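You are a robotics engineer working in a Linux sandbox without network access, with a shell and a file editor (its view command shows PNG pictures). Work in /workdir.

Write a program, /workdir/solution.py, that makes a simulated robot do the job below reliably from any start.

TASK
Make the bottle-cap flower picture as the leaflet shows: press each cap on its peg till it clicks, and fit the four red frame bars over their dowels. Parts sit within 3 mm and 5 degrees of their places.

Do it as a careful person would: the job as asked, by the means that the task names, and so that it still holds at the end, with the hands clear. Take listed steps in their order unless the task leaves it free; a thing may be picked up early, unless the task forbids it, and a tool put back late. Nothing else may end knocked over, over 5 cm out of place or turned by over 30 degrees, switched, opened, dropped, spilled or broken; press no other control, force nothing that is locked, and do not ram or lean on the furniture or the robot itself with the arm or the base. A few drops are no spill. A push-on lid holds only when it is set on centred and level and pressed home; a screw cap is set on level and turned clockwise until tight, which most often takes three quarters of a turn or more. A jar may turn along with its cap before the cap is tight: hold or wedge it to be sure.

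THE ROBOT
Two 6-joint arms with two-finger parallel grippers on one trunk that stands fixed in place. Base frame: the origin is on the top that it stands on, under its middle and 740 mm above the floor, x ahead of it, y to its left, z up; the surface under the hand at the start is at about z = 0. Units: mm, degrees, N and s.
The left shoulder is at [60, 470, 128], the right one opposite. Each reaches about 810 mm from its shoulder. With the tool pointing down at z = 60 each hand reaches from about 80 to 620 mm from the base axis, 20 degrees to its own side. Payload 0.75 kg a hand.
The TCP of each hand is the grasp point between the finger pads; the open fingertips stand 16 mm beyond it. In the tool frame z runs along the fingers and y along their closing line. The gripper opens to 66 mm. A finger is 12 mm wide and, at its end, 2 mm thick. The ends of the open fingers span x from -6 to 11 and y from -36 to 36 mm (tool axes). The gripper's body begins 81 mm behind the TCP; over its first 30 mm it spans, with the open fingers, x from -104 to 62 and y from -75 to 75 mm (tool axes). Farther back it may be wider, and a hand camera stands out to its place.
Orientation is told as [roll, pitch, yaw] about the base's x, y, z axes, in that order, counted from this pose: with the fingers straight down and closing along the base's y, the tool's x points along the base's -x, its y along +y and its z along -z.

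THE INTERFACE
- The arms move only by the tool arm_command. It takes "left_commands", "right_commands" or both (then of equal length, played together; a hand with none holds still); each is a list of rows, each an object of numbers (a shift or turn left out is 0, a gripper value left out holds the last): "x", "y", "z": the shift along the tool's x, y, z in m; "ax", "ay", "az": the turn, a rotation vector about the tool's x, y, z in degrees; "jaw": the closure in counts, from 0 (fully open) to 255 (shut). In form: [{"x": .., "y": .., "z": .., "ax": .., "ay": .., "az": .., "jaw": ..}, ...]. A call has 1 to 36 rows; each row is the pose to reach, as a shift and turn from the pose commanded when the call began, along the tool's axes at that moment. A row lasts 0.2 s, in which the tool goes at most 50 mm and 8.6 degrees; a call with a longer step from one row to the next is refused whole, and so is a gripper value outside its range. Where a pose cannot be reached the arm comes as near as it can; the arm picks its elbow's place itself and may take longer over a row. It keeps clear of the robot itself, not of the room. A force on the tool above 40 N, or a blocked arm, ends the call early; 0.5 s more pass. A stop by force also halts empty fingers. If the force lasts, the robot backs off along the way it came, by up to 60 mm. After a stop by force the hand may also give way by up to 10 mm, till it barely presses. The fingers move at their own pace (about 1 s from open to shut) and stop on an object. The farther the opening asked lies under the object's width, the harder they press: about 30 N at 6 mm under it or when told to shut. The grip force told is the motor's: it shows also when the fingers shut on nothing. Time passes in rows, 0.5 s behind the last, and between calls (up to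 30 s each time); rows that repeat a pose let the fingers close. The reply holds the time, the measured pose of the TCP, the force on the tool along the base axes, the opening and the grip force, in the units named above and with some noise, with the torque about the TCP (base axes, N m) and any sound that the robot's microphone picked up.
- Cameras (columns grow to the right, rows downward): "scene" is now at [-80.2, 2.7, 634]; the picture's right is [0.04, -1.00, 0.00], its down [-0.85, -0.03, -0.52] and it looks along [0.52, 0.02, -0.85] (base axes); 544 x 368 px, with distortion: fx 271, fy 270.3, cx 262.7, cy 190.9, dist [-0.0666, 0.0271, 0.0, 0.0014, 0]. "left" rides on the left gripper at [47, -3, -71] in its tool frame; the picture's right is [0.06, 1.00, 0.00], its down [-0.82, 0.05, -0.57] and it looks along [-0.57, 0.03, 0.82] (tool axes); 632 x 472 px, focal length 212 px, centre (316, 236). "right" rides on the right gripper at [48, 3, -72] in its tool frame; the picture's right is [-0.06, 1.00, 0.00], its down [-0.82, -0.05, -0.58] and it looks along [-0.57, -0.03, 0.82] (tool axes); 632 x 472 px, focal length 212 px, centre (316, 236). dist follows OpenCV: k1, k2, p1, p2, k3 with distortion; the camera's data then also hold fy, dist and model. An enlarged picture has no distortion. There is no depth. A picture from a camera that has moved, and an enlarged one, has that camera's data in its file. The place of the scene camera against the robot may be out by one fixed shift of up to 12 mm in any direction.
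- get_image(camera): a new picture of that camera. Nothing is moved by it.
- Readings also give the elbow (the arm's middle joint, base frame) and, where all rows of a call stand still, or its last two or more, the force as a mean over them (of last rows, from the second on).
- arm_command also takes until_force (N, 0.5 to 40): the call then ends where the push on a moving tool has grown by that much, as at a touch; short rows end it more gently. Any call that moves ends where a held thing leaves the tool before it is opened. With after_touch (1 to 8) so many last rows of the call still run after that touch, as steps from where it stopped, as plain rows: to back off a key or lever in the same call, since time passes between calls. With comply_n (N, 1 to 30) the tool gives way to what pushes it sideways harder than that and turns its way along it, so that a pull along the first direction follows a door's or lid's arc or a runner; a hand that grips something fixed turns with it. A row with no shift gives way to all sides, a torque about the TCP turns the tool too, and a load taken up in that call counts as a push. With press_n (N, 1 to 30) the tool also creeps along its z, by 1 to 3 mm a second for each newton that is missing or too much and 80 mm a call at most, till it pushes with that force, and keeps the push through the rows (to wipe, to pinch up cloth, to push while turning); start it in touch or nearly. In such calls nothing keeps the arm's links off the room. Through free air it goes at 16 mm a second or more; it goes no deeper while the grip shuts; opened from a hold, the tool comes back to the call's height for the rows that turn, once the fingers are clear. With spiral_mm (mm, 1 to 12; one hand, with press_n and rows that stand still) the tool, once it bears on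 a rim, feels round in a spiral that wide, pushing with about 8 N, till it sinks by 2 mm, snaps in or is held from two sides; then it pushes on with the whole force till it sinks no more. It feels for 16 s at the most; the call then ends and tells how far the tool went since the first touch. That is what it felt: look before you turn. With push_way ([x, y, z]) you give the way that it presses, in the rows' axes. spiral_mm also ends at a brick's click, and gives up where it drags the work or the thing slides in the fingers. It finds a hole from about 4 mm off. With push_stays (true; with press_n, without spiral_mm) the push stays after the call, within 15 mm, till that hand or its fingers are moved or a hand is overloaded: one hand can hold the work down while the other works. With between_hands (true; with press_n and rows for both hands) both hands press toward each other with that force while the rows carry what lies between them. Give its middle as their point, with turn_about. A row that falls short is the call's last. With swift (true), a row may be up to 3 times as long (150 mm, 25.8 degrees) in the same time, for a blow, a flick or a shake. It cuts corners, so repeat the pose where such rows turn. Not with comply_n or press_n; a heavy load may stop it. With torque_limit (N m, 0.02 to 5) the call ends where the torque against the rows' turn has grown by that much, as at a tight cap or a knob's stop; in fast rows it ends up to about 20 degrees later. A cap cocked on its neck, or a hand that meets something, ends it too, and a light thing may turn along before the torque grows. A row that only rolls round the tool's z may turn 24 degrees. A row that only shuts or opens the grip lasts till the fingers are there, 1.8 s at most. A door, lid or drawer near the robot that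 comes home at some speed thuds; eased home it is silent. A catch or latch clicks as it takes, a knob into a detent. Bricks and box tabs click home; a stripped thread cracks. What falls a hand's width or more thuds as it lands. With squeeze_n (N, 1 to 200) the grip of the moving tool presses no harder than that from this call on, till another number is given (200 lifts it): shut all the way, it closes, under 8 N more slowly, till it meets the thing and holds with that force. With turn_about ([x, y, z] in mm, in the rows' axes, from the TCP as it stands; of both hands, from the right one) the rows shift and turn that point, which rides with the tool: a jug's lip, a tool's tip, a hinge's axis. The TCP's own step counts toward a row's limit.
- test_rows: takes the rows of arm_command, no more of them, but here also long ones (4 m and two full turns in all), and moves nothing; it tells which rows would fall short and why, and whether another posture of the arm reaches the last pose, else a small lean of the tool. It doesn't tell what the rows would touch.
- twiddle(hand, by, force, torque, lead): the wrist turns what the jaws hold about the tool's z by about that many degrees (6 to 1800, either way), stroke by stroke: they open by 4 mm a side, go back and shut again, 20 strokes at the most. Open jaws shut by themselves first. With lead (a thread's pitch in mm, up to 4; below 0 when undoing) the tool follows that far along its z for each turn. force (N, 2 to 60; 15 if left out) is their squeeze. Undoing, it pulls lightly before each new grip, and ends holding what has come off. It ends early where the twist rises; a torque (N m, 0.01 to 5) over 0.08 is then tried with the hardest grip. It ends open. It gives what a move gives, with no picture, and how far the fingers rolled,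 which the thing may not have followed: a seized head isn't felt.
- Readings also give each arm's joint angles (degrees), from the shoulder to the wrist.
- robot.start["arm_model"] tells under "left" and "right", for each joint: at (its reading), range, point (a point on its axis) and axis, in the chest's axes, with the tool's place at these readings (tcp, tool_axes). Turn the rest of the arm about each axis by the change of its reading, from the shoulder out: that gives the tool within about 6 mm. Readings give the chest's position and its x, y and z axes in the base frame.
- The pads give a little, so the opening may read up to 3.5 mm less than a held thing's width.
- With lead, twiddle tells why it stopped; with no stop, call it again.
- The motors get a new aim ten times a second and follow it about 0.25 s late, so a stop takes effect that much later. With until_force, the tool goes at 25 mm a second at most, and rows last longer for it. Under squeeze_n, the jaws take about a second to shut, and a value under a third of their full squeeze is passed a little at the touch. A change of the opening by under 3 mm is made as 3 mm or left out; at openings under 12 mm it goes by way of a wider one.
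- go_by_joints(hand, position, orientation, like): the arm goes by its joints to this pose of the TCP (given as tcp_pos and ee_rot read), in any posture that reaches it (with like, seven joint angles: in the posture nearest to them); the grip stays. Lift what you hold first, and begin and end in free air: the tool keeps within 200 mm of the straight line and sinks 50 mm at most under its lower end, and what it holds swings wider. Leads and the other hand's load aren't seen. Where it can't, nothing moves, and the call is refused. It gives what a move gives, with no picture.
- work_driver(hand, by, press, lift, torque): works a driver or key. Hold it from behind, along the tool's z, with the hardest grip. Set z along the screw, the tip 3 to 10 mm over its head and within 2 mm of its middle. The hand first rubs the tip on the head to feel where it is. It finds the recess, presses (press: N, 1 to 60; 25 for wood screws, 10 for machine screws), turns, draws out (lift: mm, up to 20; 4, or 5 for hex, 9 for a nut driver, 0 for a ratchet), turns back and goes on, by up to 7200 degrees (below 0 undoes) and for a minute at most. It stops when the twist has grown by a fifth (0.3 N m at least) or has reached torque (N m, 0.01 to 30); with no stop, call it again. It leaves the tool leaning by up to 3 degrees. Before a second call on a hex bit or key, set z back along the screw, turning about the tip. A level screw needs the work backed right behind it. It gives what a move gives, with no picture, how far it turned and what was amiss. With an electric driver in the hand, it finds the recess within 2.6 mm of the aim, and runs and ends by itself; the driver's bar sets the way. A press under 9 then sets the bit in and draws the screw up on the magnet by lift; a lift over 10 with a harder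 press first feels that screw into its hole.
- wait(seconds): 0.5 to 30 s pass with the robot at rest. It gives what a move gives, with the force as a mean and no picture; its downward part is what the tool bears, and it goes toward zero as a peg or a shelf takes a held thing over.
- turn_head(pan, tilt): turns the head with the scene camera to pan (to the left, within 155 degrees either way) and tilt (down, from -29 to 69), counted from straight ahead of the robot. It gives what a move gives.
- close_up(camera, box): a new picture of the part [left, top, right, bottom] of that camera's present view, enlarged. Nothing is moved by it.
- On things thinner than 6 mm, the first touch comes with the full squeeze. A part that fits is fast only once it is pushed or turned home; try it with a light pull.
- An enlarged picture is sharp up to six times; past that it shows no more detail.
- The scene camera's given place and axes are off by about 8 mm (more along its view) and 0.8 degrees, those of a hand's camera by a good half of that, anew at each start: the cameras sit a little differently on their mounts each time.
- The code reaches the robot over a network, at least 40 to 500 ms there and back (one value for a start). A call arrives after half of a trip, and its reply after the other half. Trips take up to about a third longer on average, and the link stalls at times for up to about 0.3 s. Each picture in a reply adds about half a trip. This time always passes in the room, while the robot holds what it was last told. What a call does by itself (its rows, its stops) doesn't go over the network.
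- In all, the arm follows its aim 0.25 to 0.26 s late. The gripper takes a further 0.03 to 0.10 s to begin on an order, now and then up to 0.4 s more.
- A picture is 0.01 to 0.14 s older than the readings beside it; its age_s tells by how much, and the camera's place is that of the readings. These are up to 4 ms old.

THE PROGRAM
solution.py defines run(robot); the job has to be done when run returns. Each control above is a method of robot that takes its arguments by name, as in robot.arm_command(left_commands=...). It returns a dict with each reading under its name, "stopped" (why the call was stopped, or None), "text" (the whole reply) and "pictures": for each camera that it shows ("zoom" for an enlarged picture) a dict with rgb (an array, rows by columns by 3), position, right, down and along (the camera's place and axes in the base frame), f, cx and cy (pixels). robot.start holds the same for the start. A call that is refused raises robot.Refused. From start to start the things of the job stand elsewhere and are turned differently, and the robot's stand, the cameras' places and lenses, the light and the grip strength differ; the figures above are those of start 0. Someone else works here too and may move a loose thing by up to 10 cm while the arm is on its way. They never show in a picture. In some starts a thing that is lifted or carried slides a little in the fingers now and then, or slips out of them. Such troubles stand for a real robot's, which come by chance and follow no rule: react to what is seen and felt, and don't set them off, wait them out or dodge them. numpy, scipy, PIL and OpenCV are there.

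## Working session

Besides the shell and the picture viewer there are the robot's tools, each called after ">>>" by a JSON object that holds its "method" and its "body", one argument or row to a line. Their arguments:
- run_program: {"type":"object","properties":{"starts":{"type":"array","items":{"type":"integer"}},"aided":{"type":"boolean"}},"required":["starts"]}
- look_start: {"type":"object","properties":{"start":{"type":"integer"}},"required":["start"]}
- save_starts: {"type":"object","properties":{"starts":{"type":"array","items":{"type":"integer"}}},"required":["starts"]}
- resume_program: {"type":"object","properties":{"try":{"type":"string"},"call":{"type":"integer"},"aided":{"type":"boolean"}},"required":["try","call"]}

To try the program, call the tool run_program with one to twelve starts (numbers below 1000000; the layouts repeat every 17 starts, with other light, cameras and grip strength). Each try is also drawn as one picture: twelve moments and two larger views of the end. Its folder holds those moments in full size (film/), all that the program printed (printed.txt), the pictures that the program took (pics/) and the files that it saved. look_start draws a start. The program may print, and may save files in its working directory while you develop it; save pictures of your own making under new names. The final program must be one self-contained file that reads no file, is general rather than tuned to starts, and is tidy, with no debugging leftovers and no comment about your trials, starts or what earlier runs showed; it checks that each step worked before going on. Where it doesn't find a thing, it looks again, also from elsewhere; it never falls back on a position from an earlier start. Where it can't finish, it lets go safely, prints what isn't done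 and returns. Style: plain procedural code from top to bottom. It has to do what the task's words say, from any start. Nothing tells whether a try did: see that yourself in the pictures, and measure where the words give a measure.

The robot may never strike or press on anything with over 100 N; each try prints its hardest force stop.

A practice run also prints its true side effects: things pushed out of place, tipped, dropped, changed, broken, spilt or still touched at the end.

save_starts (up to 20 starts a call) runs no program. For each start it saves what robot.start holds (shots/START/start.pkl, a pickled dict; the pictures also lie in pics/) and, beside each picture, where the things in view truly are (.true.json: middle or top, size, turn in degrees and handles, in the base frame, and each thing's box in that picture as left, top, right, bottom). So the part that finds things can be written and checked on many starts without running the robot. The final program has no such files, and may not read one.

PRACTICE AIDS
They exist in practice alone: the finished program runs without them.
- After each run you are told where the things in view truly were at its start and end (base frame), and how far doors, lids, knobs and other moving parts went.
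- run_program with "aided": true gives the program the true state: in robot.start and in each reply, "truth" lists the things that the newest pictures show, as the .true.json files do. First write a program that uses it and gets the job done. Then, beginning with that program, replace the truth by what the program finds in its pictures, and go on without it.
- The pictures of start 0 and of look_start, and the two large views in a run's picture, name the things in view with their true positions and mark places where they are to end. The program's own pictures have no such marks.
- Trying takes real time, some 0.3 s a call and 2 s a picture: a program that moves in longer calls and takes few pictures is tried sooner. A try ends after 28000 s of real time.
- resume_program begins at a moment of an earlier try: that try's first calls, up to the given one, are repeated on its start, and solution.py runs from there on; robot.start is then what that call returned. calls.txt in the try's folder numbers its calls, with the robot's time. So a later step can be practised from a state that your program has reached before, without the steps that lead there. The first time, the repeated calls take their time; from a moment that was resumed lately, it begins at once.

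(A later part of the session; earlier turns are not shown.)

View /workdir/v/m0.png

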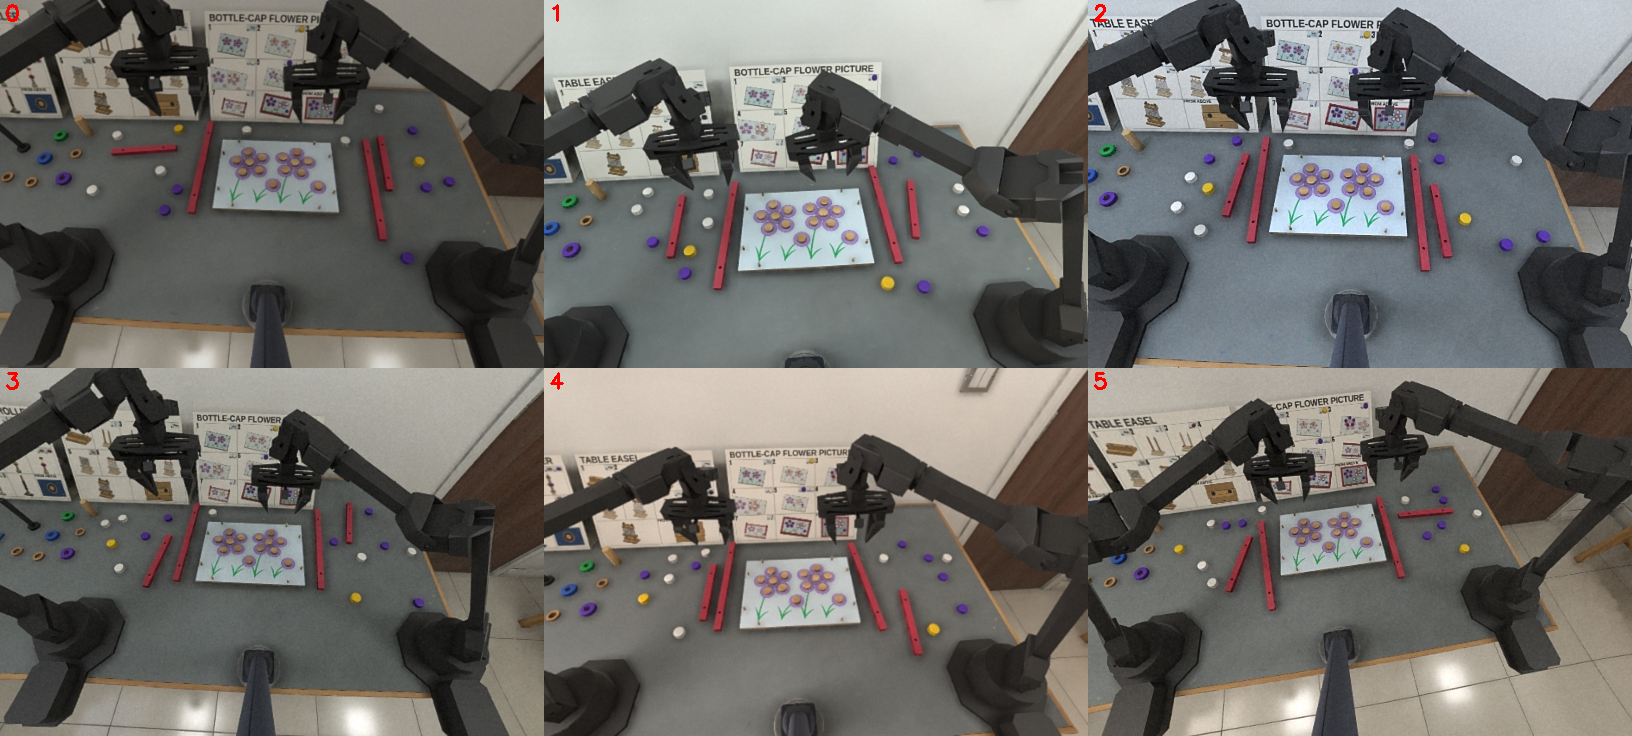

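View /workdir/v/m1.png

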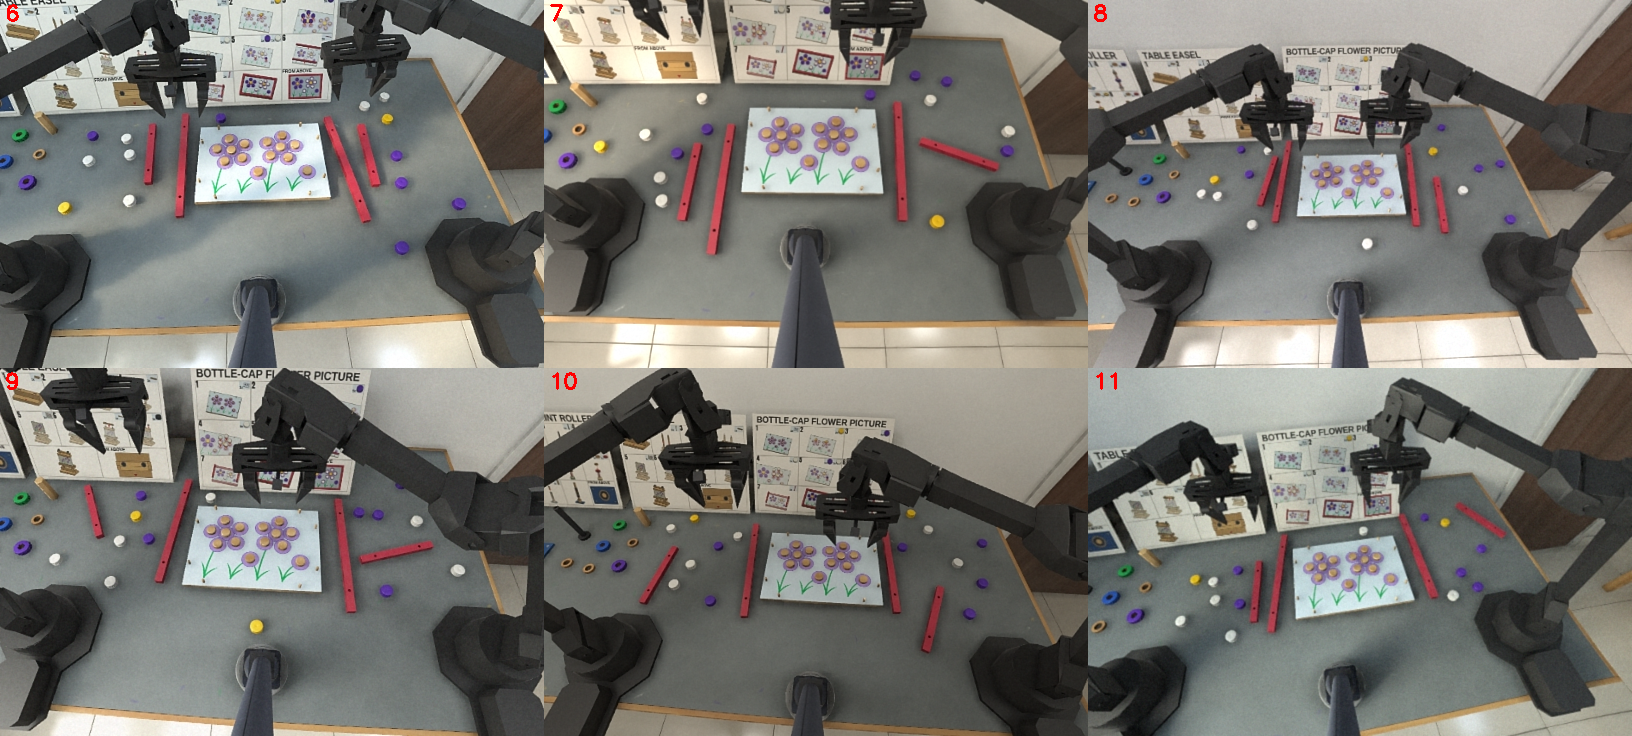

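View /workdir/v/m2.png

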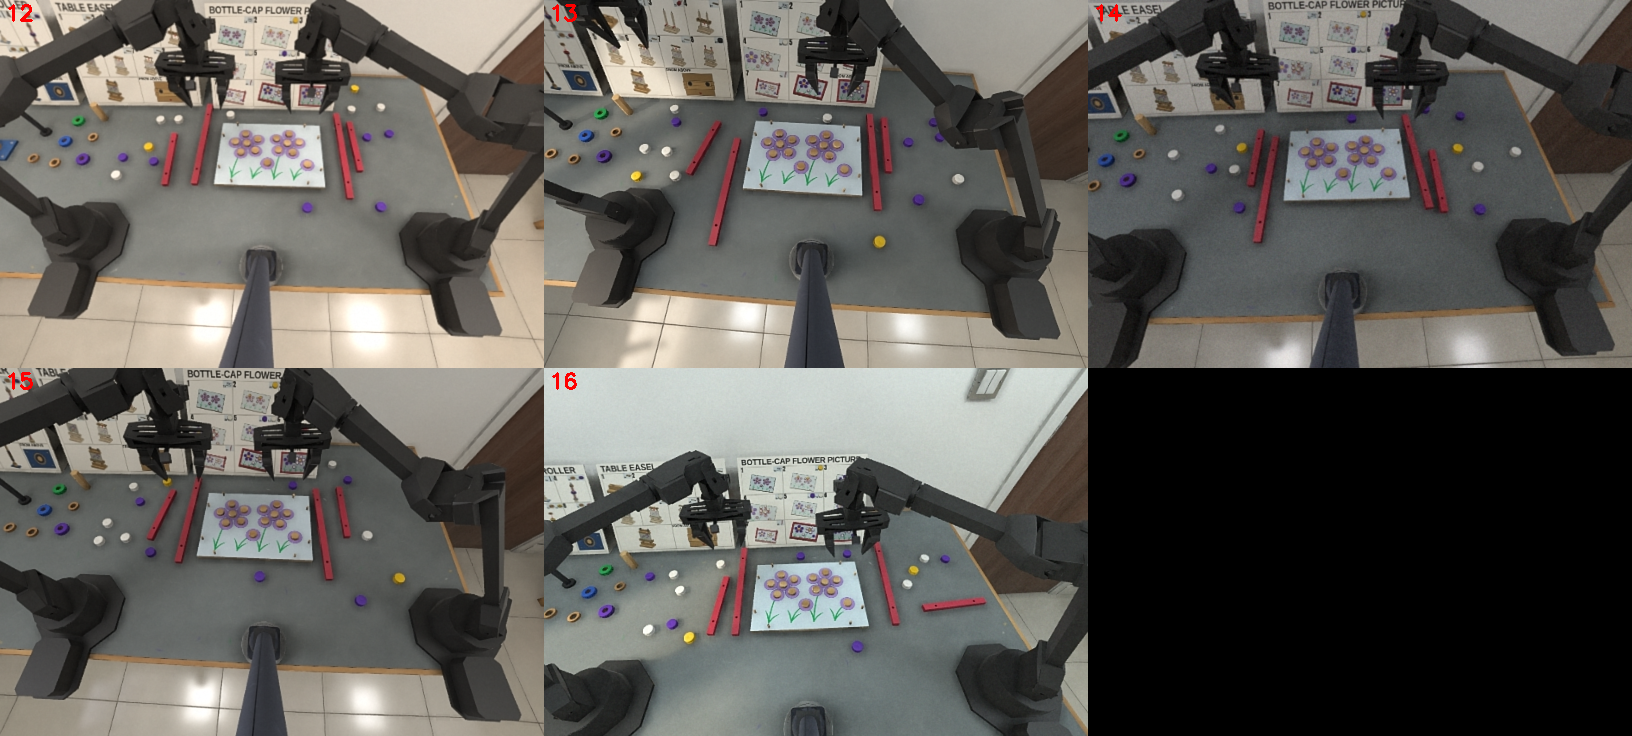

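```bash
cd /workdir; cat > solution.py <<'E'
import numpy as np, pickle
def run(robot):
    print(robot.start['text'])
    r=robot.go_by_joints(hand='left',position=[330,400,260],orientation=[0,0,0]); print(r['text'])
    r=robot.go_by_joints(hand='right',position=[330,-400,260],orientation=[0,0,0]); print(r['text'])
    r=robot.turn_head(pan=0,tilt=45); print(r['text']); print(list(r['pictures']))
    r=robot.get_image(camera='scene'); print(r['text']); print(r.keys())
    p=r['pictures']['scene']
    def px(P):
        d=np.array(P)-p['position']; z=d@p['along']
        return p['cx']+p['f']*(d@p['right'])/z, p['cy']+p['f']*(d@p['down'])/z
    u,v=px([590,0,150])
    r=robot.close_up(camera='scene',box=[int(u-90),int(v-70),int(u+90),int(v+70)]); print(r['text']); print({k:(v if k!='rgb' else v.shape) for k,v in r['pictures']['zoom'].items()})
    u,v=px([330,0,0])
    r=robot.close_up(camera='scene',box=[int(u-75),int(v-50),int(u+75),int(v+50)]); print(r['text']); print({k:(v if k!='rgb' else v.shape) for k,v in r['pictures']['zoom'].items()})
    r=robot.go_by_joints(hand='right',position=[330,-20,200],orientation=[0,0,0]); print(r['text'])
    r=robot.get_image(camera='right')
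    r=robot.close_up(camera='right',box=[200,0,440,200]); print({k:(v if k!='rgb' else v.shape) for k,v in r['pictures']['zoom'].items()})
    r=robot.close_up(camera='right',box=[200,260,440,470])
    r=robot.arm_command(right_commands=[dict(jaw=255)]); print(r['text']); print(list(r['pictures']))
E
```

```text
(no output)
```

>>> {"method": "run_program", "body": {
  "starts": [0],
  "aided": true
}}

```text
start 0: the program ran to its end; ended at 10 s after 11 calls; force stops 0; side effects: none; picture: runs/003_start0/film.png
truly, at the start (base frame, mm): long frame bar middle [376.0, 196.0, 7.0], turned -1.0 degrees; long frame bar middle [320.0, -280.0, 7.0], turned -1.0 degrees; short frame bar middle [417.0, 378.0, 7.0], turned 97.0 degrees; short frame bar middle [400.0, -327.0, 7.0], turned -3.0 degrees; yellow bottle cap middle [407.0, -430.0, 7.0], turned -97.0 degrees; yellow bottle cap middle [506.0, 290.0, 7.0], turned -109.0 degrees; violet bottle cap middle [318.0, -427.0, 7.0], turned -2.0 degrees; violet bottle cap middle [222.0, 270.0, 7.0], turned 40.0 degrees; violet bottle cap middle [285.0, 250.0, 7.0], turned -93.0 degrees; violet bottle cap middle [340.0, -499.0, 7.0], turned -58.0 degrees; violet bottle cap middle [117.0, -327.0, 7.0], turned 17.0 degrees; white bottle cap middle [475.0, -222.0, 7.0], turned -1.0 degrees; white bottle cap middle [625.0, -354.0, 7.0], turned 30.0 degrees; white bottle cap middle [344.0, 310.0, 7.0], turned -132.0 degrees; white bottle cap middle [474.0, 479.0, 7.0], turned -78.0 degrees; white bottle cap middle [506.0, 77.0, 7.0], turned 180.0 degrees
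truly, at the end (base frame, mm): long frame bar middle [376.0, 196.0, 7.0], turned -1.0 degrees; long frame bar middle [320.0, -280.0, 7.0], turned -1.0 degrees; short frame bar middle [417.0, 378.0, 7.0], turned 97.0 degrees; short frame bar middle [400.0, -327.0, 7.0], turned -3.0 degrees; yellow bottle cap middle [407.0, -430.0, 7.0], turned -97.0 degrees; yellow bottle cap middle [506.0, 290.0, 7.0], turned -109.0 degrees; violet bottle cap middle [318.0, -427.0, 7.0], turned -2.0 degrees; violet bottle cap middle [222.0, 270.0, 7.0], turned 40.0 degrees; violet bottle cap middle [285.0, 250.0, 7.0], turned -93.0 degrees; violet bottle cap middle [117.0, -327.0, 7.0], turned 17.0 degrees; white bottle cap middle [475.0, -222.0, 7.0], turned -1.0 degrees; white bottle cap middle [344.0, 310.0, 7.0], turned -132.0 degrees; white bottle cap middle [474.0, 479.0, 7.0], turned -78.0 degrees; white bottle cap middle [506.0, 77.0, 7.0], turned 180.0 degrees; white bottle cap middle [273.0, 484.0, 7.0], turned -138.0 degrees; violet bottle cap middle [531.0, -443.0, 7.0], turned -173.0 degrees
]
head pan, tilt: [0.0, 45.0]
[]
taken
dict_keys(['stopped', 'text', 'taken', 'truth', 'pictures'])
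2.60 times; it has an f, cx and cy of its own
{'position': array([-6.270e+01, -1.000e-01,  6.553e+02]), 'right': array([-6.e-04, -1.e+00,  0.e+00]), 'down': array([-7.066e-01,  4.000e-04, -7.076e-01]), 'along': array([ 7.076e-01, -4.000e-04, -7.066e-01]), 'f': 705.9, 'cx': 274.4, 'cy': 278.6, 'age_s': 0.023, 'rgb': (371, 544, 3)}
3.57 times; it has an f, cx and cy of its own
{'position': array([-6.270e+01, -1.000e-01,  6.553e+02]), 'right': array([-6.e-04, -1.e+00,  0.e+00]), 'down': array([-7.066e-01,  4.000e-04, -7.076e-01]), 'along': array([ 7.076e-01, -4.000e-04, -7.066e-01]), 'f': 966.8, 'cx': 275.2, 'cy': -61.7, 'age_s': 0.051, 'rgb': (371, 544, 3)}
t: 7.5
left_tcp_pos: [330.3, 398.8, 254.1]
left_ee_rot: [0.3, 1.1, 0.0]
left_force: [2.1, -1.1, 0.9]
left_moment: [0.01, -0.04, 0.1]
left_width: 65.9
left_finger_force: 0.0
left_joint angles: [14.8, -14.2, 0.0, 100.3, 0.0, 95.0, 14.7]
left_elbow: [44.9, 473.9, 433.0]
right_tcp_pos: [329.7, -20.9, 190.0]
right_ee_rot: [-1.3, 0.8, 0.3]
right_force: [-6.0, -10.0, -4.1]
right_moment: [0.08, -0.05, 0.09]
right_width: 65.9
right_finger_force: 0.0
right_joint angles: [59.0, 39.6, 0.0, 37.1, 0.0, 104.8, 58.7]
right_elbow: [182.2, -266.9, 320.9]
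chest position: [0.0, 0.3, 128.1]
chest axes: [[1.0, 0.0, 0.0], [0.0, 1.0, 0.0], [0.0, 0.0, 1.0]]
head pan, tilt: [0.0, 45.0]
{'position': array([282.9, -17. , 263. ]), 'right': array([ 0.055 ,  0.9983, -0.0214]), 'down': array([ 0.8249, -0.0333,  0.5644]), 'along': array([ 0.5627, -0.0487, -0.8253]), 'f': 500.8, 'cx': 306.6, 'cy': 557.0, 'age_s': 0.051, 'rgb': (472, 632, 3)}
t: 10.0
left_tcp_pos: [330.3, 398.9, 254.2]
left_ee_rot: [0.3, 1.1, 0.0]
left_force: [2.4, -1.0, 0.7]
left_mean force: [1.97, -1.52, 0.36]
left_moment: [-0.04, 0.0, 0.07]
left_width: 65.9
left_finger_force: 0.0
left_joint angles: [14.8, -14.2, 0.0, 100.3, 0.0, 95.1, 14.7]
left_elbow: [44.9, 473.9, 433.0]
right_tcp_pos: [329.7, -20.6, 189.3]
right_ee_rot: [-1.2, 0.8, 0.0]
right_force: [-0.5, -0.4, 0.4]
right_mean force: [-1.92, -3.54, -1.33]
right_moment: [-0.1, -0.03, -0.01]
right_width: 0.0
right_finger_force: 22.6
right_joint angles: [59.0, 39.7, 0.0, 37.2, 0.1, 104.6, 59.0]
right_elbow: [182.0, -265.8, 321.1]
right joints allow a turn about the tool's z of: [110.0, -230.0]
chest position: [0.0, 0.3, 128.1]
chest axes: [[1.0, 0.0, 0.0], [0.0, 1.0, 0.0], [0.0, 0.0, 1.0]]
head pan, tilt: [0.0, 45.0]
[]
```

```bash
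cd /workdir; ls -R runs/003_start0; cat runs/003_start0/calls.txt; cat runs/003_start0/printed.txt | head -80
```

```text
runs/003_start0:
calls.txt
film
film.png
pics
printed.txt
solution.py

runs/003_start0/film:
00_0s.png
01_0s.png
02_5s.png
03_5s.png
04_5s.png
05_5s.png
06_10s.png
07_10s.png
08_10s.png
09_10s.png
10_10s.png
11_10s.png

runs/003_start0/pics:
000_left.json
000_left.png
000_right.json
000_right.png
000_scene.json
000_scene.png
004_scene.json
004_scene.png
005_zoom.json
005_zoom.png
006_zoom.json
006_zoom.png
008_right.json
008_right.png
009_zoom.json
009_zoom.png
010_zoom.json
010_zoom.png
1 1.5 s go_by_joints
2 3.3 s go_by_joints
3 4.6 s turn_head
4 4.8 s get_image
5 5.1 s close_up
6 5.3 s close_up
7 7.5 s go_by_joints
8 7.7 s get_image
9 8.0 s close_up
10 8.2 s close_up
11 10.0 s arm_command
t: 0.0
left_tcp_pos: [303.2, 183.7, 282.2]
left_ee_rot: [0.9, 0.7, -0.1]
left_force: [-0.5, 0.6, 0.3]
left_moment: [-0.03, -0.04, -0.04]
left_width: 65.9
left_finger_force: 0.1
left_joint angles: [49.7, 5.1, 0.0, 73.3, 0.0, 102.7, 49.5]
left_elbow: [115.0, 404.9, 421.9]
right_tcp_pos: [340.1, -90.5, 231.6]
right_ee_rot: [-1.1, 0.8, 0.6]
right_force: [0.3, 0.1, -0.5]
right_moment: [0.06, -0.01, 0.0]
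right_width: 65.9
right_finger_force: 0.1
right_joint angles: [53.6, 25.2, 0.0, 53.9, 0.0, 102.3, 53.0]
right_elbow: [168.1, -323.9, 374.0]
chest position: [0.0, 0.3, 128.1]
chest axes: [[1.0, 0.0004, 0.0], [-0.0004, 1.0, 0.0], [0.0, 0.0, 1.0]]
head pan, tilt: [2.0, 58.7]
t: 1.5
left_tcp_pos: [331.0, 398.3, 254.4]
left_ee_rot: [0.3, 1.1, 0.0]
left_force: [4.0, -3.1, 2.6]
left_moment: [0.08, 0.05, 0.06]
left_width: 65.9
left_finger_force: 0.0
left_joint angles: [14.8, -14.0, 0.0, 100.1, 0.0, 95.1, 14.8]
left_elbow: [45.1, 473.7, 434.1]
right_tcp_pos: [340.3, -90.7, 231.6]
right_ee_rot: [-1.1, 0.7, 0.5]
right_force: [-1.0, -2.2, -0.8]
right_moment: [0.07, 0.01, 0.0]
right_width: 65.9
right_finger_force: 0.0
right_joint angles: [53.6, 25.2, 0.0, 53.9, -0.1, 102.3, 53.0]
right_elbow: [168.1, -323.9, 374.0]
chest position: [0.0, 0.3, 128.1]
chest axes: [[1.0, 0.0, 0.0], [0.0, 1.0, 0.0], [0.0, 0.0, 1.0]]
head pan, tilt: [2.0, 58.7]
t: 3.3
left_tcp_pos: [330.6, 398.4, 254.2]
left_ee_rot: [0.3, 1.0, 0.0]
left_force: [4.2, -1.6, 3.0]
left_moment: [0.03, 0.04, 0.06]
left_width: 65.9
left_finger_force: 0.1
left_joint angles: [14.8, -14.1, 0.0, 100.2, 0.0, 95.1, 14.8]
left_elbow: [44.9, 473.9, 433.0]
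right_tcp_pos: [331.0, -398.2, 255.0]
right_ee_rot: [-0.4, 1.2, -0.1]
right_force: [4.9, 2.7, 2.0]
right_moment: [0.02, 0.11, -0.06]
right_width: 65.9
right_finger_force: 0.1
right_joint angles: [14.9, -13.9, 0.0, 99.8, -0.1, 95.4, 14.9]
right_elbow: [46.2, -473.9, 434.0]
chest position: [0.0, 0.3, 128.1]
chest axes: [[1.0, -0.0001, 0.0], [0.0001, 1.0, 0.0], [0.0, 0.0, 1.0]]
head pan, tilt: [2.0, 58.7]
t: 4.6
left_tcp_pos: [330.5, 398.6, 254.1]
left_ee_rot: [0.3, 1.1, 0.0]
left_force: [4.4, -2.3, 2.1]
left_moment: [-0.02, 0.08, 0.04]
left_width: 65.9
left_finger_force: 0.1
left_joint angles: [14.8, -14.2, 0.0, 100.2, 0.0, 95.1, 14.8]
left_elbow: [44.9, 473.9, 433.0]
right_tcp_pos: [330.6, -398.4, 254.5]
right_ee_rot: [-0.4, 1.3, -0.1]
right_force: [4.6, 1.4, 1.5]
right_moment: [-0.04, 0.09, -0.1]
right_width: 65.9
right_finger_force: 0.1
right_joint angles: [14.9, -14.0, 0.0, 100.0, -0.1, 95.4, 14.9]
right_elbow: [46.2, -473.9, 434.0]
chest position: [0.0, 0.3, 128.1]
chest axes: [[1.0, 0.0, 0.0], [0.0, 1.0, 0.0], [0.0, 0.0, 1.0]]
head pan, tilt: [0.0, 45.0]
```

View /workdir/runs/003_start0/film.png

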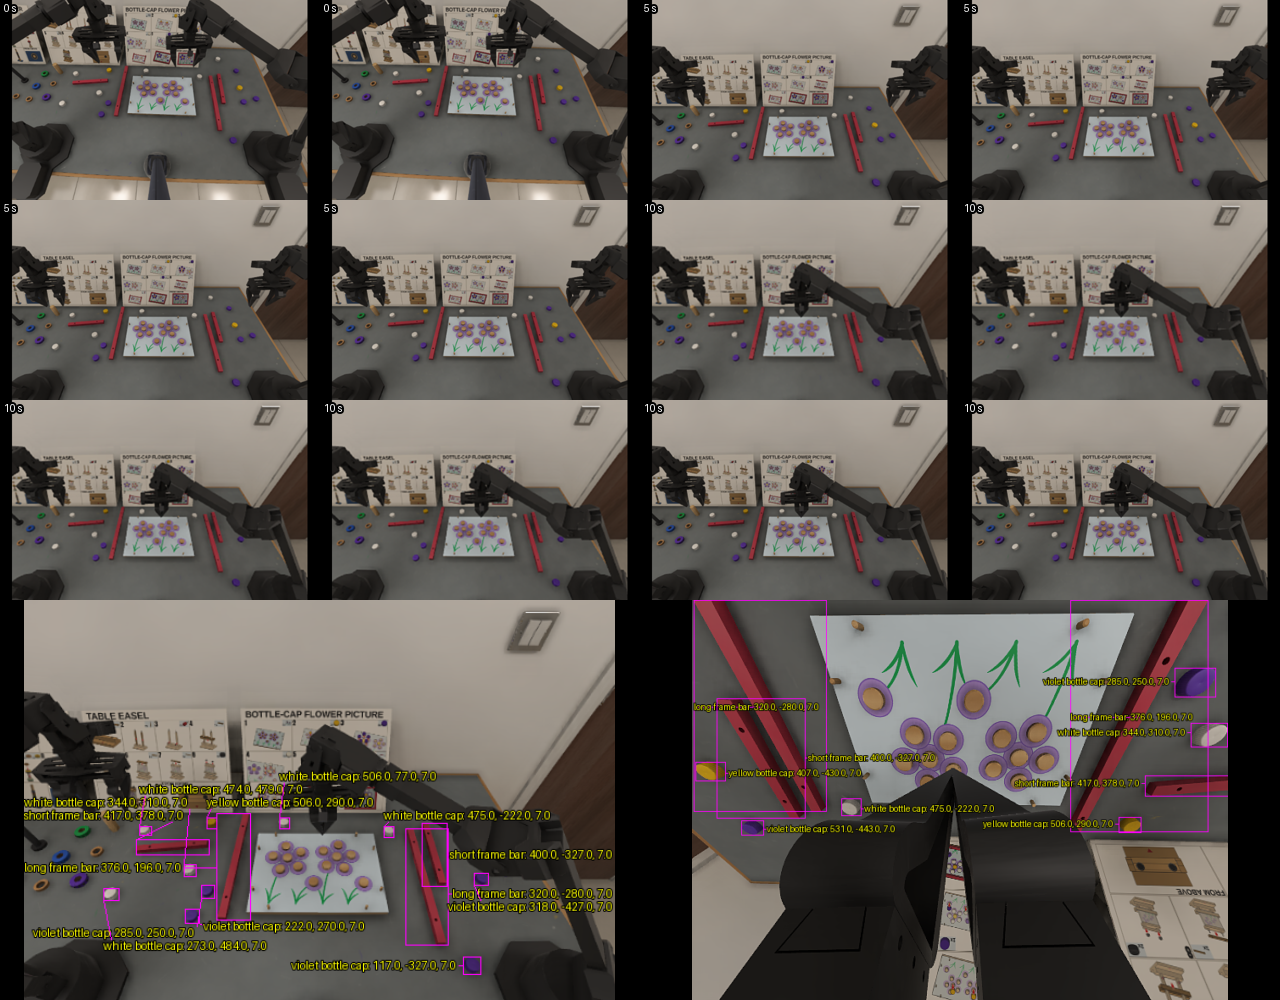

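View /workdir/runs/003_start0/pics/005_zoom.png

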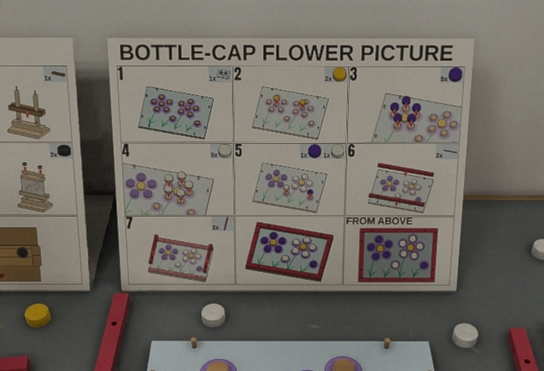

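View /workdir/runs/003_start0/pics/006_zoom.png

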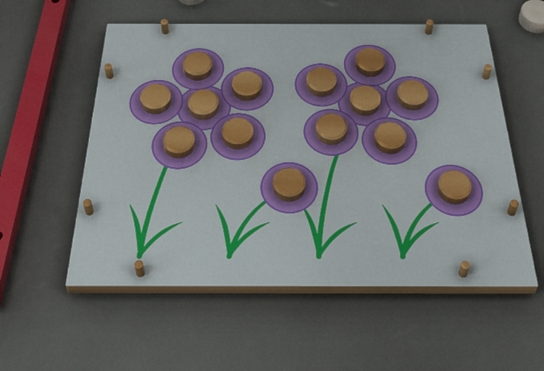

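View /workdir/runs/003_start0/pics/009_zoom.png

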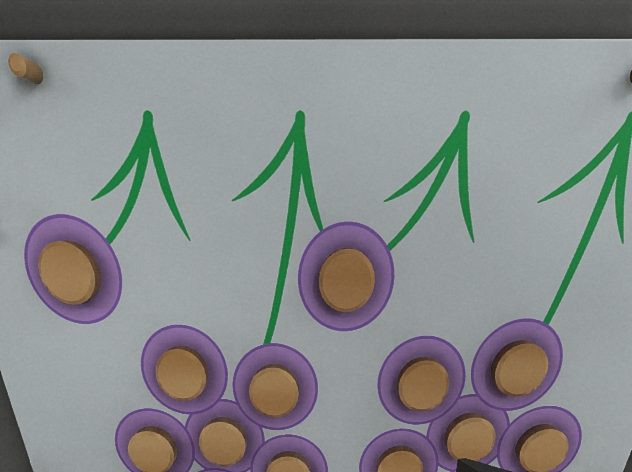

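View /workdir/runs/003_start0/pics/010_zoom.png

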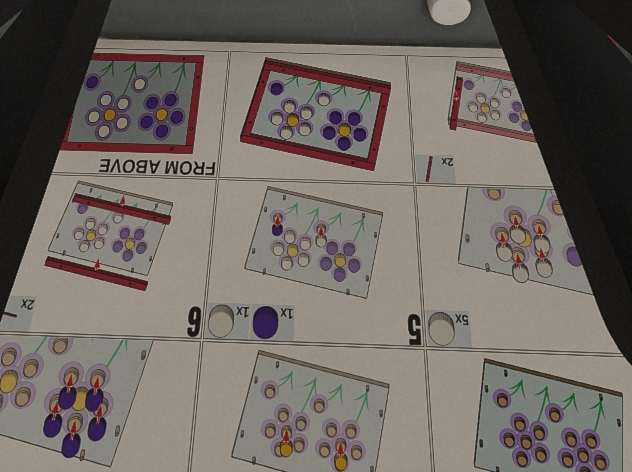

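```bash
cd /workdir; cat > solution.py <<'E'
import numpy as np, pickle, time
LOG=[]
def keep(tag,r):
    LOG.append((tag,{k:v for k,v in r.items()}))
    return r
def run(robot):
    keep('start',robot.start)
    def go(h,p,o):
        try:
            r=robot.go_by_joints(hand=h,position=p,orientation=o)
        except robot.Refused as e:
            print('refused',h,p,o,e); return None
        r=keep(('go',h,p,o),robot.wait(seconds=1.0))
        print(h,p,o,r[h+'_tcp_pos'],r[h+'_ee_rot'],r[h+'_joint angles'])
        return r
    def px(p,P):
        d=np.array(P)-p['position']; z=d@p['along']
        return p['cx']+p['f']*(d@p['right'])/z, p['cy']+p['f']*(d@p['down'])/z
    go('left',[330,400,260],[0,0,0])
    robot.turn_head(pan=0,tilt=45)
    for yaw in (0,90,-90):
        r=go('right',[300,-60,200],[0,0,yaw])
        if r is None: continue
        p=keep('scene',robot.get_image(camera='scene'))['pictures']['scene']
        u,v=px(p,[300,-60,300])
        keep('zscene',robot.close_up(camera='scene',box=[int(u-110),int(max(0,v-75)),int(u+110),int(v+75)]))
    for h,s in (('right',-1),('left',1)):
        for p,o in (([330,-0,120],[0,0,0]),([330,60*s,70],[0,0,0]),([400,80*s,70],[0,0,0]),([300,-40*s,70],[0,0,-50*s]),([330,40*s,120],[0,0,-90*s]),([330,60*s,120],[0,0,90*s]),([350,60*s,150],[0,25,0]),([300,0,120],[0,-20,0])):
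            if go(h,p,o) is None: continue
            keep('img',robot.get_image(camera=h))
            keep('zoom',robot.close_up(camera=h,box=[0,0,316,236]))
            keep('zoom',robot.close_up(camera=h,box=[316,0,632,236]))
        go(h,[330,400*s,260],[0,0,0])
    pickle.dump(LOG,open('log.pkl','wb'))
E
```

```text
(no output)
```

>>> {"method": "run_program", "body": {
  "starts": [0]
}}

```text
start 0: the program ran to its end; ended at 93 s after 99 calls; force stops 0; side effects: none; picture: runs/004_start0/film.png
truly, at the start (base frame, mm): long frame bar middle [376.0, 196.0, 7.0], turned -1.0 degrees; long frame bar middle [320.0, -280.0, 7.0], turned -1.0 degrees; short frame bar middle [417.0, 378.0, 7.0], turned 97.0 degrees; short frame bar middle [400.0, -327.0, 7.0], turned -3.0 degrees; yellow bottle cap middle [407.0, -430.0, 7.0], turned -97.0 degrees; yellow bottle cap middle [506.0, 290.0, 7.0], turned -109.0 degrees; violet bottle cap middle [318.0, -427.0, 7.0], turned -2.0 degrees; violet bottle cap middle [222.0, 270.0, 7.0], turned 40.0 degrees; violet bottle cap middle [285.0, 250.0, 7.0], turned -93.0 degrees; violet bottle cap middle [340.0, -499.0, 7.0], turned -58.0 degrees; violet bottle cap middle [117.0, -327.0, 7.0], turned 17.0 degrees; white bottle cap middle [475.0, -222.0, 7.0], turned -1.0 degrees; white bottle cap middle [625.0, -354.0, 7.0], turned 30.0 degrees; white bottle cap middle [344.0, 310.0, 7.0], turned -132.0 degrees; white bottle cap middle [474.0, 479.0, 7.0], turned -78.0 degrees; white bottle cap middle [506.0, 77.0, 7.0], turned 180.0 degrees
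truly, at the end (base frame, mm): long frame bar middle [376.0, 196.0, 7.0], turned -1.0 degrees; long frame bar middle [320.0, -280.0, 7.0], turned -1.0 degrees; short frame bar middle [417.0, 378.0, 7.0], turned 97.0 degrees; short frame bar middle [400.0, -327.0, 7.0], turned -3.0 degrees; yellow bottle cap middle [407.0, -430.0, 7.0], turned -97.0 degrees; yellow bottle cap middle [506.0, 290.0, 7.0], turned -109.0 degrees; violet bottle cap middle [318.0, -427.0, 7.0], turned -2.0 degrees; violet bottle cap middle [222.0, 270.0, 7.0], turned 40.0 degrees; violet bottle cap middle [285.0, 250.0, 7.0], turned -93.0 degrees; violet bottle cap middle [340.0, -499.0, 7.0], turned -58.0 degrees; violet bottle cap middle [117.0, -327.0, 7.0], turned 17.0 degrees; white bottle cap middle [475.0, -222.0, 7.0], turned -1.0 degrees; white bottle cap middle [625.0, -354.0, 7.0], turned 30.0 degrees; white bottle cap middle [344.0, 310.0, 7.0], turned -132.0 degrees; white bottle cap middle [474.0, 479.0, 7.0], turned -78.0 degrees; white bottle cap middle [506.0, 77.0, 7.0], turned 180.0 degrees
left [330, 400, 260] [0, 0, 0] [330.2, 398.4, 255.1] [0.4, 1.1, -0.1] [14.9, -14.1, 0.0, 100.1, 0.0, 95.2, 14.7]
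right [300, -60, 200] [0, 0, 0] [300.5, -59.3, 189.6] [-1.3, 0.8, 0.2] [59.6, 25.2, 0.0, 61.9, 0.1, 94.4, 59.4]
right [300, -60, 200] [0, 0, 90] [300.2, -59.5, 187.0] [0.9, 1.3, 89.6] [59.6, 25.2, 0.0, 62.4, 0.1, 94.0, -30.0]
right [300, -60, 200] [0, 0, -90] [300.2, -60.4, 187.3] [-0.8, -1.6, -89.8] [59.6, 25.1, 0.0, 62.5, -0.1, 94.2, 149.4]
right [330, 0, 120] [0, 0, 0] [330.8, -4.1, 110.2] [-1.3, 0.7, -0.7] [59.9, 41.7, 0.0, 48.8, 0.0, 91.0, 60.5]
right [330, -60, 70] [0, 0, 0] [327.1, -62.0, 52.6] [-1.9, 1.2, -0.2] [56.8, 32.5, 0.0, 76.4, 0.0, 73.4, 57.0]
right [400, -80, 70] [0, 0, 0] [397.8, -84.5, 60.8] [-1.0, 0.9, -0.5] [48.8, 36.5, 0.0, 67.6, 0.1, 77.2, 49.2]
right [300, 40, 70] [0, 0, 50] [296.3, 37.7, 59.8] [-0.3, 1.2, 49.9] [65.0, 48.9, 0.0, 45.2, 0.0, 87.3, 15.1]
right [330, -40, 120] [0, 0, 90] [327.6, -41.0, 100.7] [1.0, 1.9, 89.8] [58.1, 33.9, 0.0, 64.5, -0.1, 83.8, -31.7]
right [330, -60, 120] [0, 0, -90] [327.0, -60.6, 102.8] [-1.3, -2.0, -89.2] [56.9, 30.1, 0.0, 70.5, 0.0, 81.7, 146.1]
right [350, -60, 150] [0, 25, 0] [348.4, -59.9, 140.9] [-1.6, 25.7, -0.7] [47.8, 47.3, 0.0, 36.4, 19.6, 113.9, 53.4]
right [300, 0, 120] [0, -20, 0] [299.0, -1.9, 100.8] [-2.1, -19.0, 0.8] [69.9, 32.5, 0.0, 68.9, -19.2, 74.5, 73.9]
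right [330, -400, 260] [0, 0, 0] [331.7, -398.6, 254.6] [-0.5, 1.0, 0.1] [14.9, -14.0, 0.0, 100.0, -0.2, 95.0, 14.7]
left [330, 0, 120] [0, 0, 0] [328.0, 3.2, 110.0] [1.3, 0.8, -0.4] [60.1, 41.6, 0.0, 49.0, 0.1, 90.9, 59.7]
left [330, 60, 70] [0, 0, 0] [325.9, 61.4, 53.6] [1.7, 1.1, 0.0] [57.0, 32.3, 0.0, 76.5, 0.0, 73.3, 56.9]
left [400, 80, 70] [0, 0, 0] [397.7, 84.6, 61.3] [1.0, 0.8, 0.4] [48.8, 36.4, 0.0, 67.7, 0.0, 77.2, 49.1]
left [300, -40, 70] [0, 0, -50] [296.5, -36.9, 59.3] [0.4, 1.6, -49.8] [65.0, 49.2, 0.0, 44.6, 0.0, 87.9, 15.1]
left [330, 40, 120] [0, 0, -90] [327.5, 39.8, 101.5] [-1.1, 2.0, -89.8] [58.2, 34.1, 0.0, 64.0, -0.2, 84.2, -31.6]
left [330, 60, 120] [0, 0, 90] [325.9, 60.7, 103.0] [1.3, -2.0, 89.3] [57.0, 30.0, 0.0, 70.8, 0.0, 81.6, 146.2]
left [350, 60, 150] [0, 25, 0] [347.4, 60.2, 141.0] [1.4, 25.6, 0.7] [47.9, 46.7, 0.0, 37.5, 19.6, 113.3, 53.3]
left [300, 0, 120] [0, -20, 0] [300.5, 2.8, 100.1] [2.4, -18.9, -0.7] [69.7, 32.7, 0.0, 68.7, -19.1, 74.8, 73.7]
left [330, 400, 260] [0, 0, 0] [330.8, 399.0, 254.3] [0.4, 1.1, 0.0] [14.8, -14.1, 0.0, 100.2, -0.1, 95.2, 14.7]
```

```bash
cd /workdir; d=$(ls -d runs/* | tail -1); ls $d $d/pics | grep -v json | tr '\n' ' '; cat $d/printed.txt
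```

```text
runs/004_start0: calls.txt film film.png log.pkl pics printed.txt solution.py  runs/004_start0/pics: 000_left.png 000_right.png 000_scene.png 007_scene.png 008_zoom.png 011_scene.png 012_zoom.png 016_scene.png 017_zoom.png 020_right.png 021_zoom.png 022_zoom.png 026_right.png 027_zoom.png 028_zoom.png 032_right.png 033_zoom.png 034_zoom.png 037_right.png 038_zoom.png 039_zoom.png 043_right.png 044_zoom.png 045_zoom.png 049_right.png 050_zoom.png 051_zoom.png 055_right.png 056_zoom.png 057_zoom.png 060_right.png 061_zoom.png 062_zoom.png 069_left.png 070_zoom.png 071_zoom.png 074_left.png 075_zoom.png 076_zoom.png 080_left.png 081_zoom.png 082_zoom.png 086_left.png 087_zoom.png 088_zoom.png 091_left.png 092_zoom.png 093_zoom.png 097_left.png 098_zoom.png 099_zoom.png 103_left.png 104_zoom.png 105_zoom.png 108_left.png 109_zoom.png 110_zoom.png left [330, 400, 260] [0, 0, 0] [330.2, 398.4, 255.1] [0.4, 1.1, -0.1] [14.9, -14.1, 0.0, 100.1, 0.0, 95.2, 14.7]
right [300, -60, 200] [0, 0, 0] [300.5, -59.3, 189.6] [-1.3, 0.8, 0.2] [59.6, 25.2, 0.0, 61.9, 0.1, 94.4, 59.4]
right [300, -60, 200] [0, 0, 90] [300.2, -59.5, 187.0] [0.9, 1.3, 89.6] [59.6, 25.2, 0.0, 62.4, 0.1, 94.0, -30.0]
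right [300, -60, 200] [0, 0, -90] [300.2, -60.4, 187.3] [-0.8, -1.6, -89.8] [59.6, 25.1, 0.0, 62.5, -0.1, 94.2, 149.4]
right [330, 0, 120] [0, 0, 0] [330.8, -4.1, 110.2] [-1.3, 0.7, -0.7] [59.9, 41.7, 0.0, 48.8, 0.0, 91.0, 60.5]
right [330, -60, 70] [0, 0, 0] [327.1, -62.0, 52.6] [-1.9, 1.2, -0.2] [56.8, 32.5, 0.0, 76.4, 0.0, 73.4, 57.0]
right [400, -80, 70] [0, 0, 0] [397.8, -84.5, 60.8] [-1.0, 0.9, -0.5] [48.8, 36.5, 0.0, 67.6, 0.1, 77.2, 49.2]
right [300, 40, 70] [0, 0, 50] [296.3, 37.7, 59.8] [-0.3, 1.2, 49.9] [65.0, 48.9, 0.0, 45.2, 0.0, 87.3, 15.1]
right [330, -40, 120] [0, 0, 90] [327.6, -41.0, 100.7] [1.0, 1.9, 89.8] [58.1, 33.9, 0.0, 64.5, -0.1, 83.8, -31.7]
right [330, -60, 120] [0, 0, -90] [327.0, -60.6, 102.8] [-1.3, -2.0, -89.2] [56.9, 30.1, 0.0, 70.5, 0.0, 81.7, 146.1]
right [350, -60, 150] [0, 25, 0] [348.4, -59.9, 140.9] [-1.6, 25.7, -0.7] [47.8, 47.3, 0.0, 36.4, 19.6, 113.9, 53.4]
right [300, 0, 120] [0, -20, 0] [299.0, -1.9, 100.8] [-2.1, -19.0, 0.8] [69.9, 32.5, 0.0, 68.9, -19.2, 74.5, 73.9]
right [330, -400, 260] [0, 0, 0] [331.7, -398.6, 254.6] [-0.5, 1.0, 0.1] [14.9, -14.0, 0.0, 100.0, -0.2, 95.0, 14.7]
left [330, 0, 120] [0, 0, 0] [328.0, 3.2, 110.0] [1.3, 0.8, -0.4] [60.1, 41.6, 0.0, 49.0, 0.1, 90.9, 59.7]
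left [330, 60, 70] [0, 0, 0] [325.9, 61.4, 53.6] [1.7, 1.1, 0.0] [57.0, 32.3, 0.0, 76.5, 0.0, 73.3, 56.9]
left [400, 80, 70] [0, 0, 0] [397.7, 84.6, 61.3] [1.0, 0.8, 0.4] [48.8, 36.4, 0.0, 67.7, 0.0, 77.2, 49.1]
left [300, -40, 70] [0, 0, -50] [296.5, -36.9, 59.3] [0.4, 1.6, -49.8] [65.0, 49.2, 0.0, 44.6, 0.0, 87.9, 15.1]
left [330, 40, 120] [0, 0, -90] [327.5, 39.8, 101.5] [-1.1, 2.0, -89.8] [58.2, 34.1, 0.0, 64.0, -0.2, 84.2, -31.6]
left [330, 60, 120] [0, 0, 90] [325.9, 60.7, 103.0] [1.3, -2.0, 89.3] [57.0, 30.0, 0.0, 70.8, 0.0, 81.6, 146.2]
left [350, 60, 150] [0, 25, 0] [347.4, 60.2, 141.0] [1.4, 25.6, 0.7] [47.9, 46.7, 0.0, 37.5, 19.6, 113.3, 53.3]
left [300, 0, 120] [0, -20, 0] [300.5, 2.8, 100.1] [2.4, -18.9, -0.7] [69.7, 32.7, 0.0, 68.7, -19.1, 74.8, 73.7]
left [330, 400, 260] [0, 0, 0] [330.8, 399.0, 254.3] [0.4, 1.1, 0.0] [14.8, -14.1, 0.0, 100.2, -0.1, 95.2, 14.7]
```

```bash
cd /workdir; cat > mm.py <<'E'
import sys,cv2,numpy as np
# montage: out ncols scale files...
out=sys.argv[1]; n=int(sys.argv[2]); sc=float(sys.argv[3]); fs=sys.argv[4:]
ims=[cv2.imread(f) for f in fs]
H=max(i.shape[0] for i in ims); W=max(i.shape[1] for i in ims)
L=[]
for f,i in zip(fs,ims):
    c=np.zeros((H,W,3),np.uint8); c[:i.shape[0],:i.shape[1]]=i
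    c=cv2.resize(c,None,fx=sc,fy=sc,interpolation=cv2.INTER_AREA if sc<1 else cv2.INTER_CUBIC)
    cv2.putText(c,f.split('/')[-1][:-4],(4,14),0,0.5,(0,255,255),1)
    L.append(c)
while len(L)%n: L.append(L[0]*0)
cv2.imwrite(out,np.vstack([np.hstack(L[i:i+n]) for i in range(0,len(L),n)]))
E
p=runs/004_start0/pics; python3 mm.py v/a.png 3 1 $p/008_zoom.png $p/012_zoom.png $p/017_zoom.png; python3 mm.py v/b.png 3 0.8 $p/020_right.png $p/026_right.png $p/032_right.png $p/037_right.png $p/043_right.png $p/049_right.png $p/055_right.png $p/060_right.png $p/027_zoom.png
```

```text
(no output)
```

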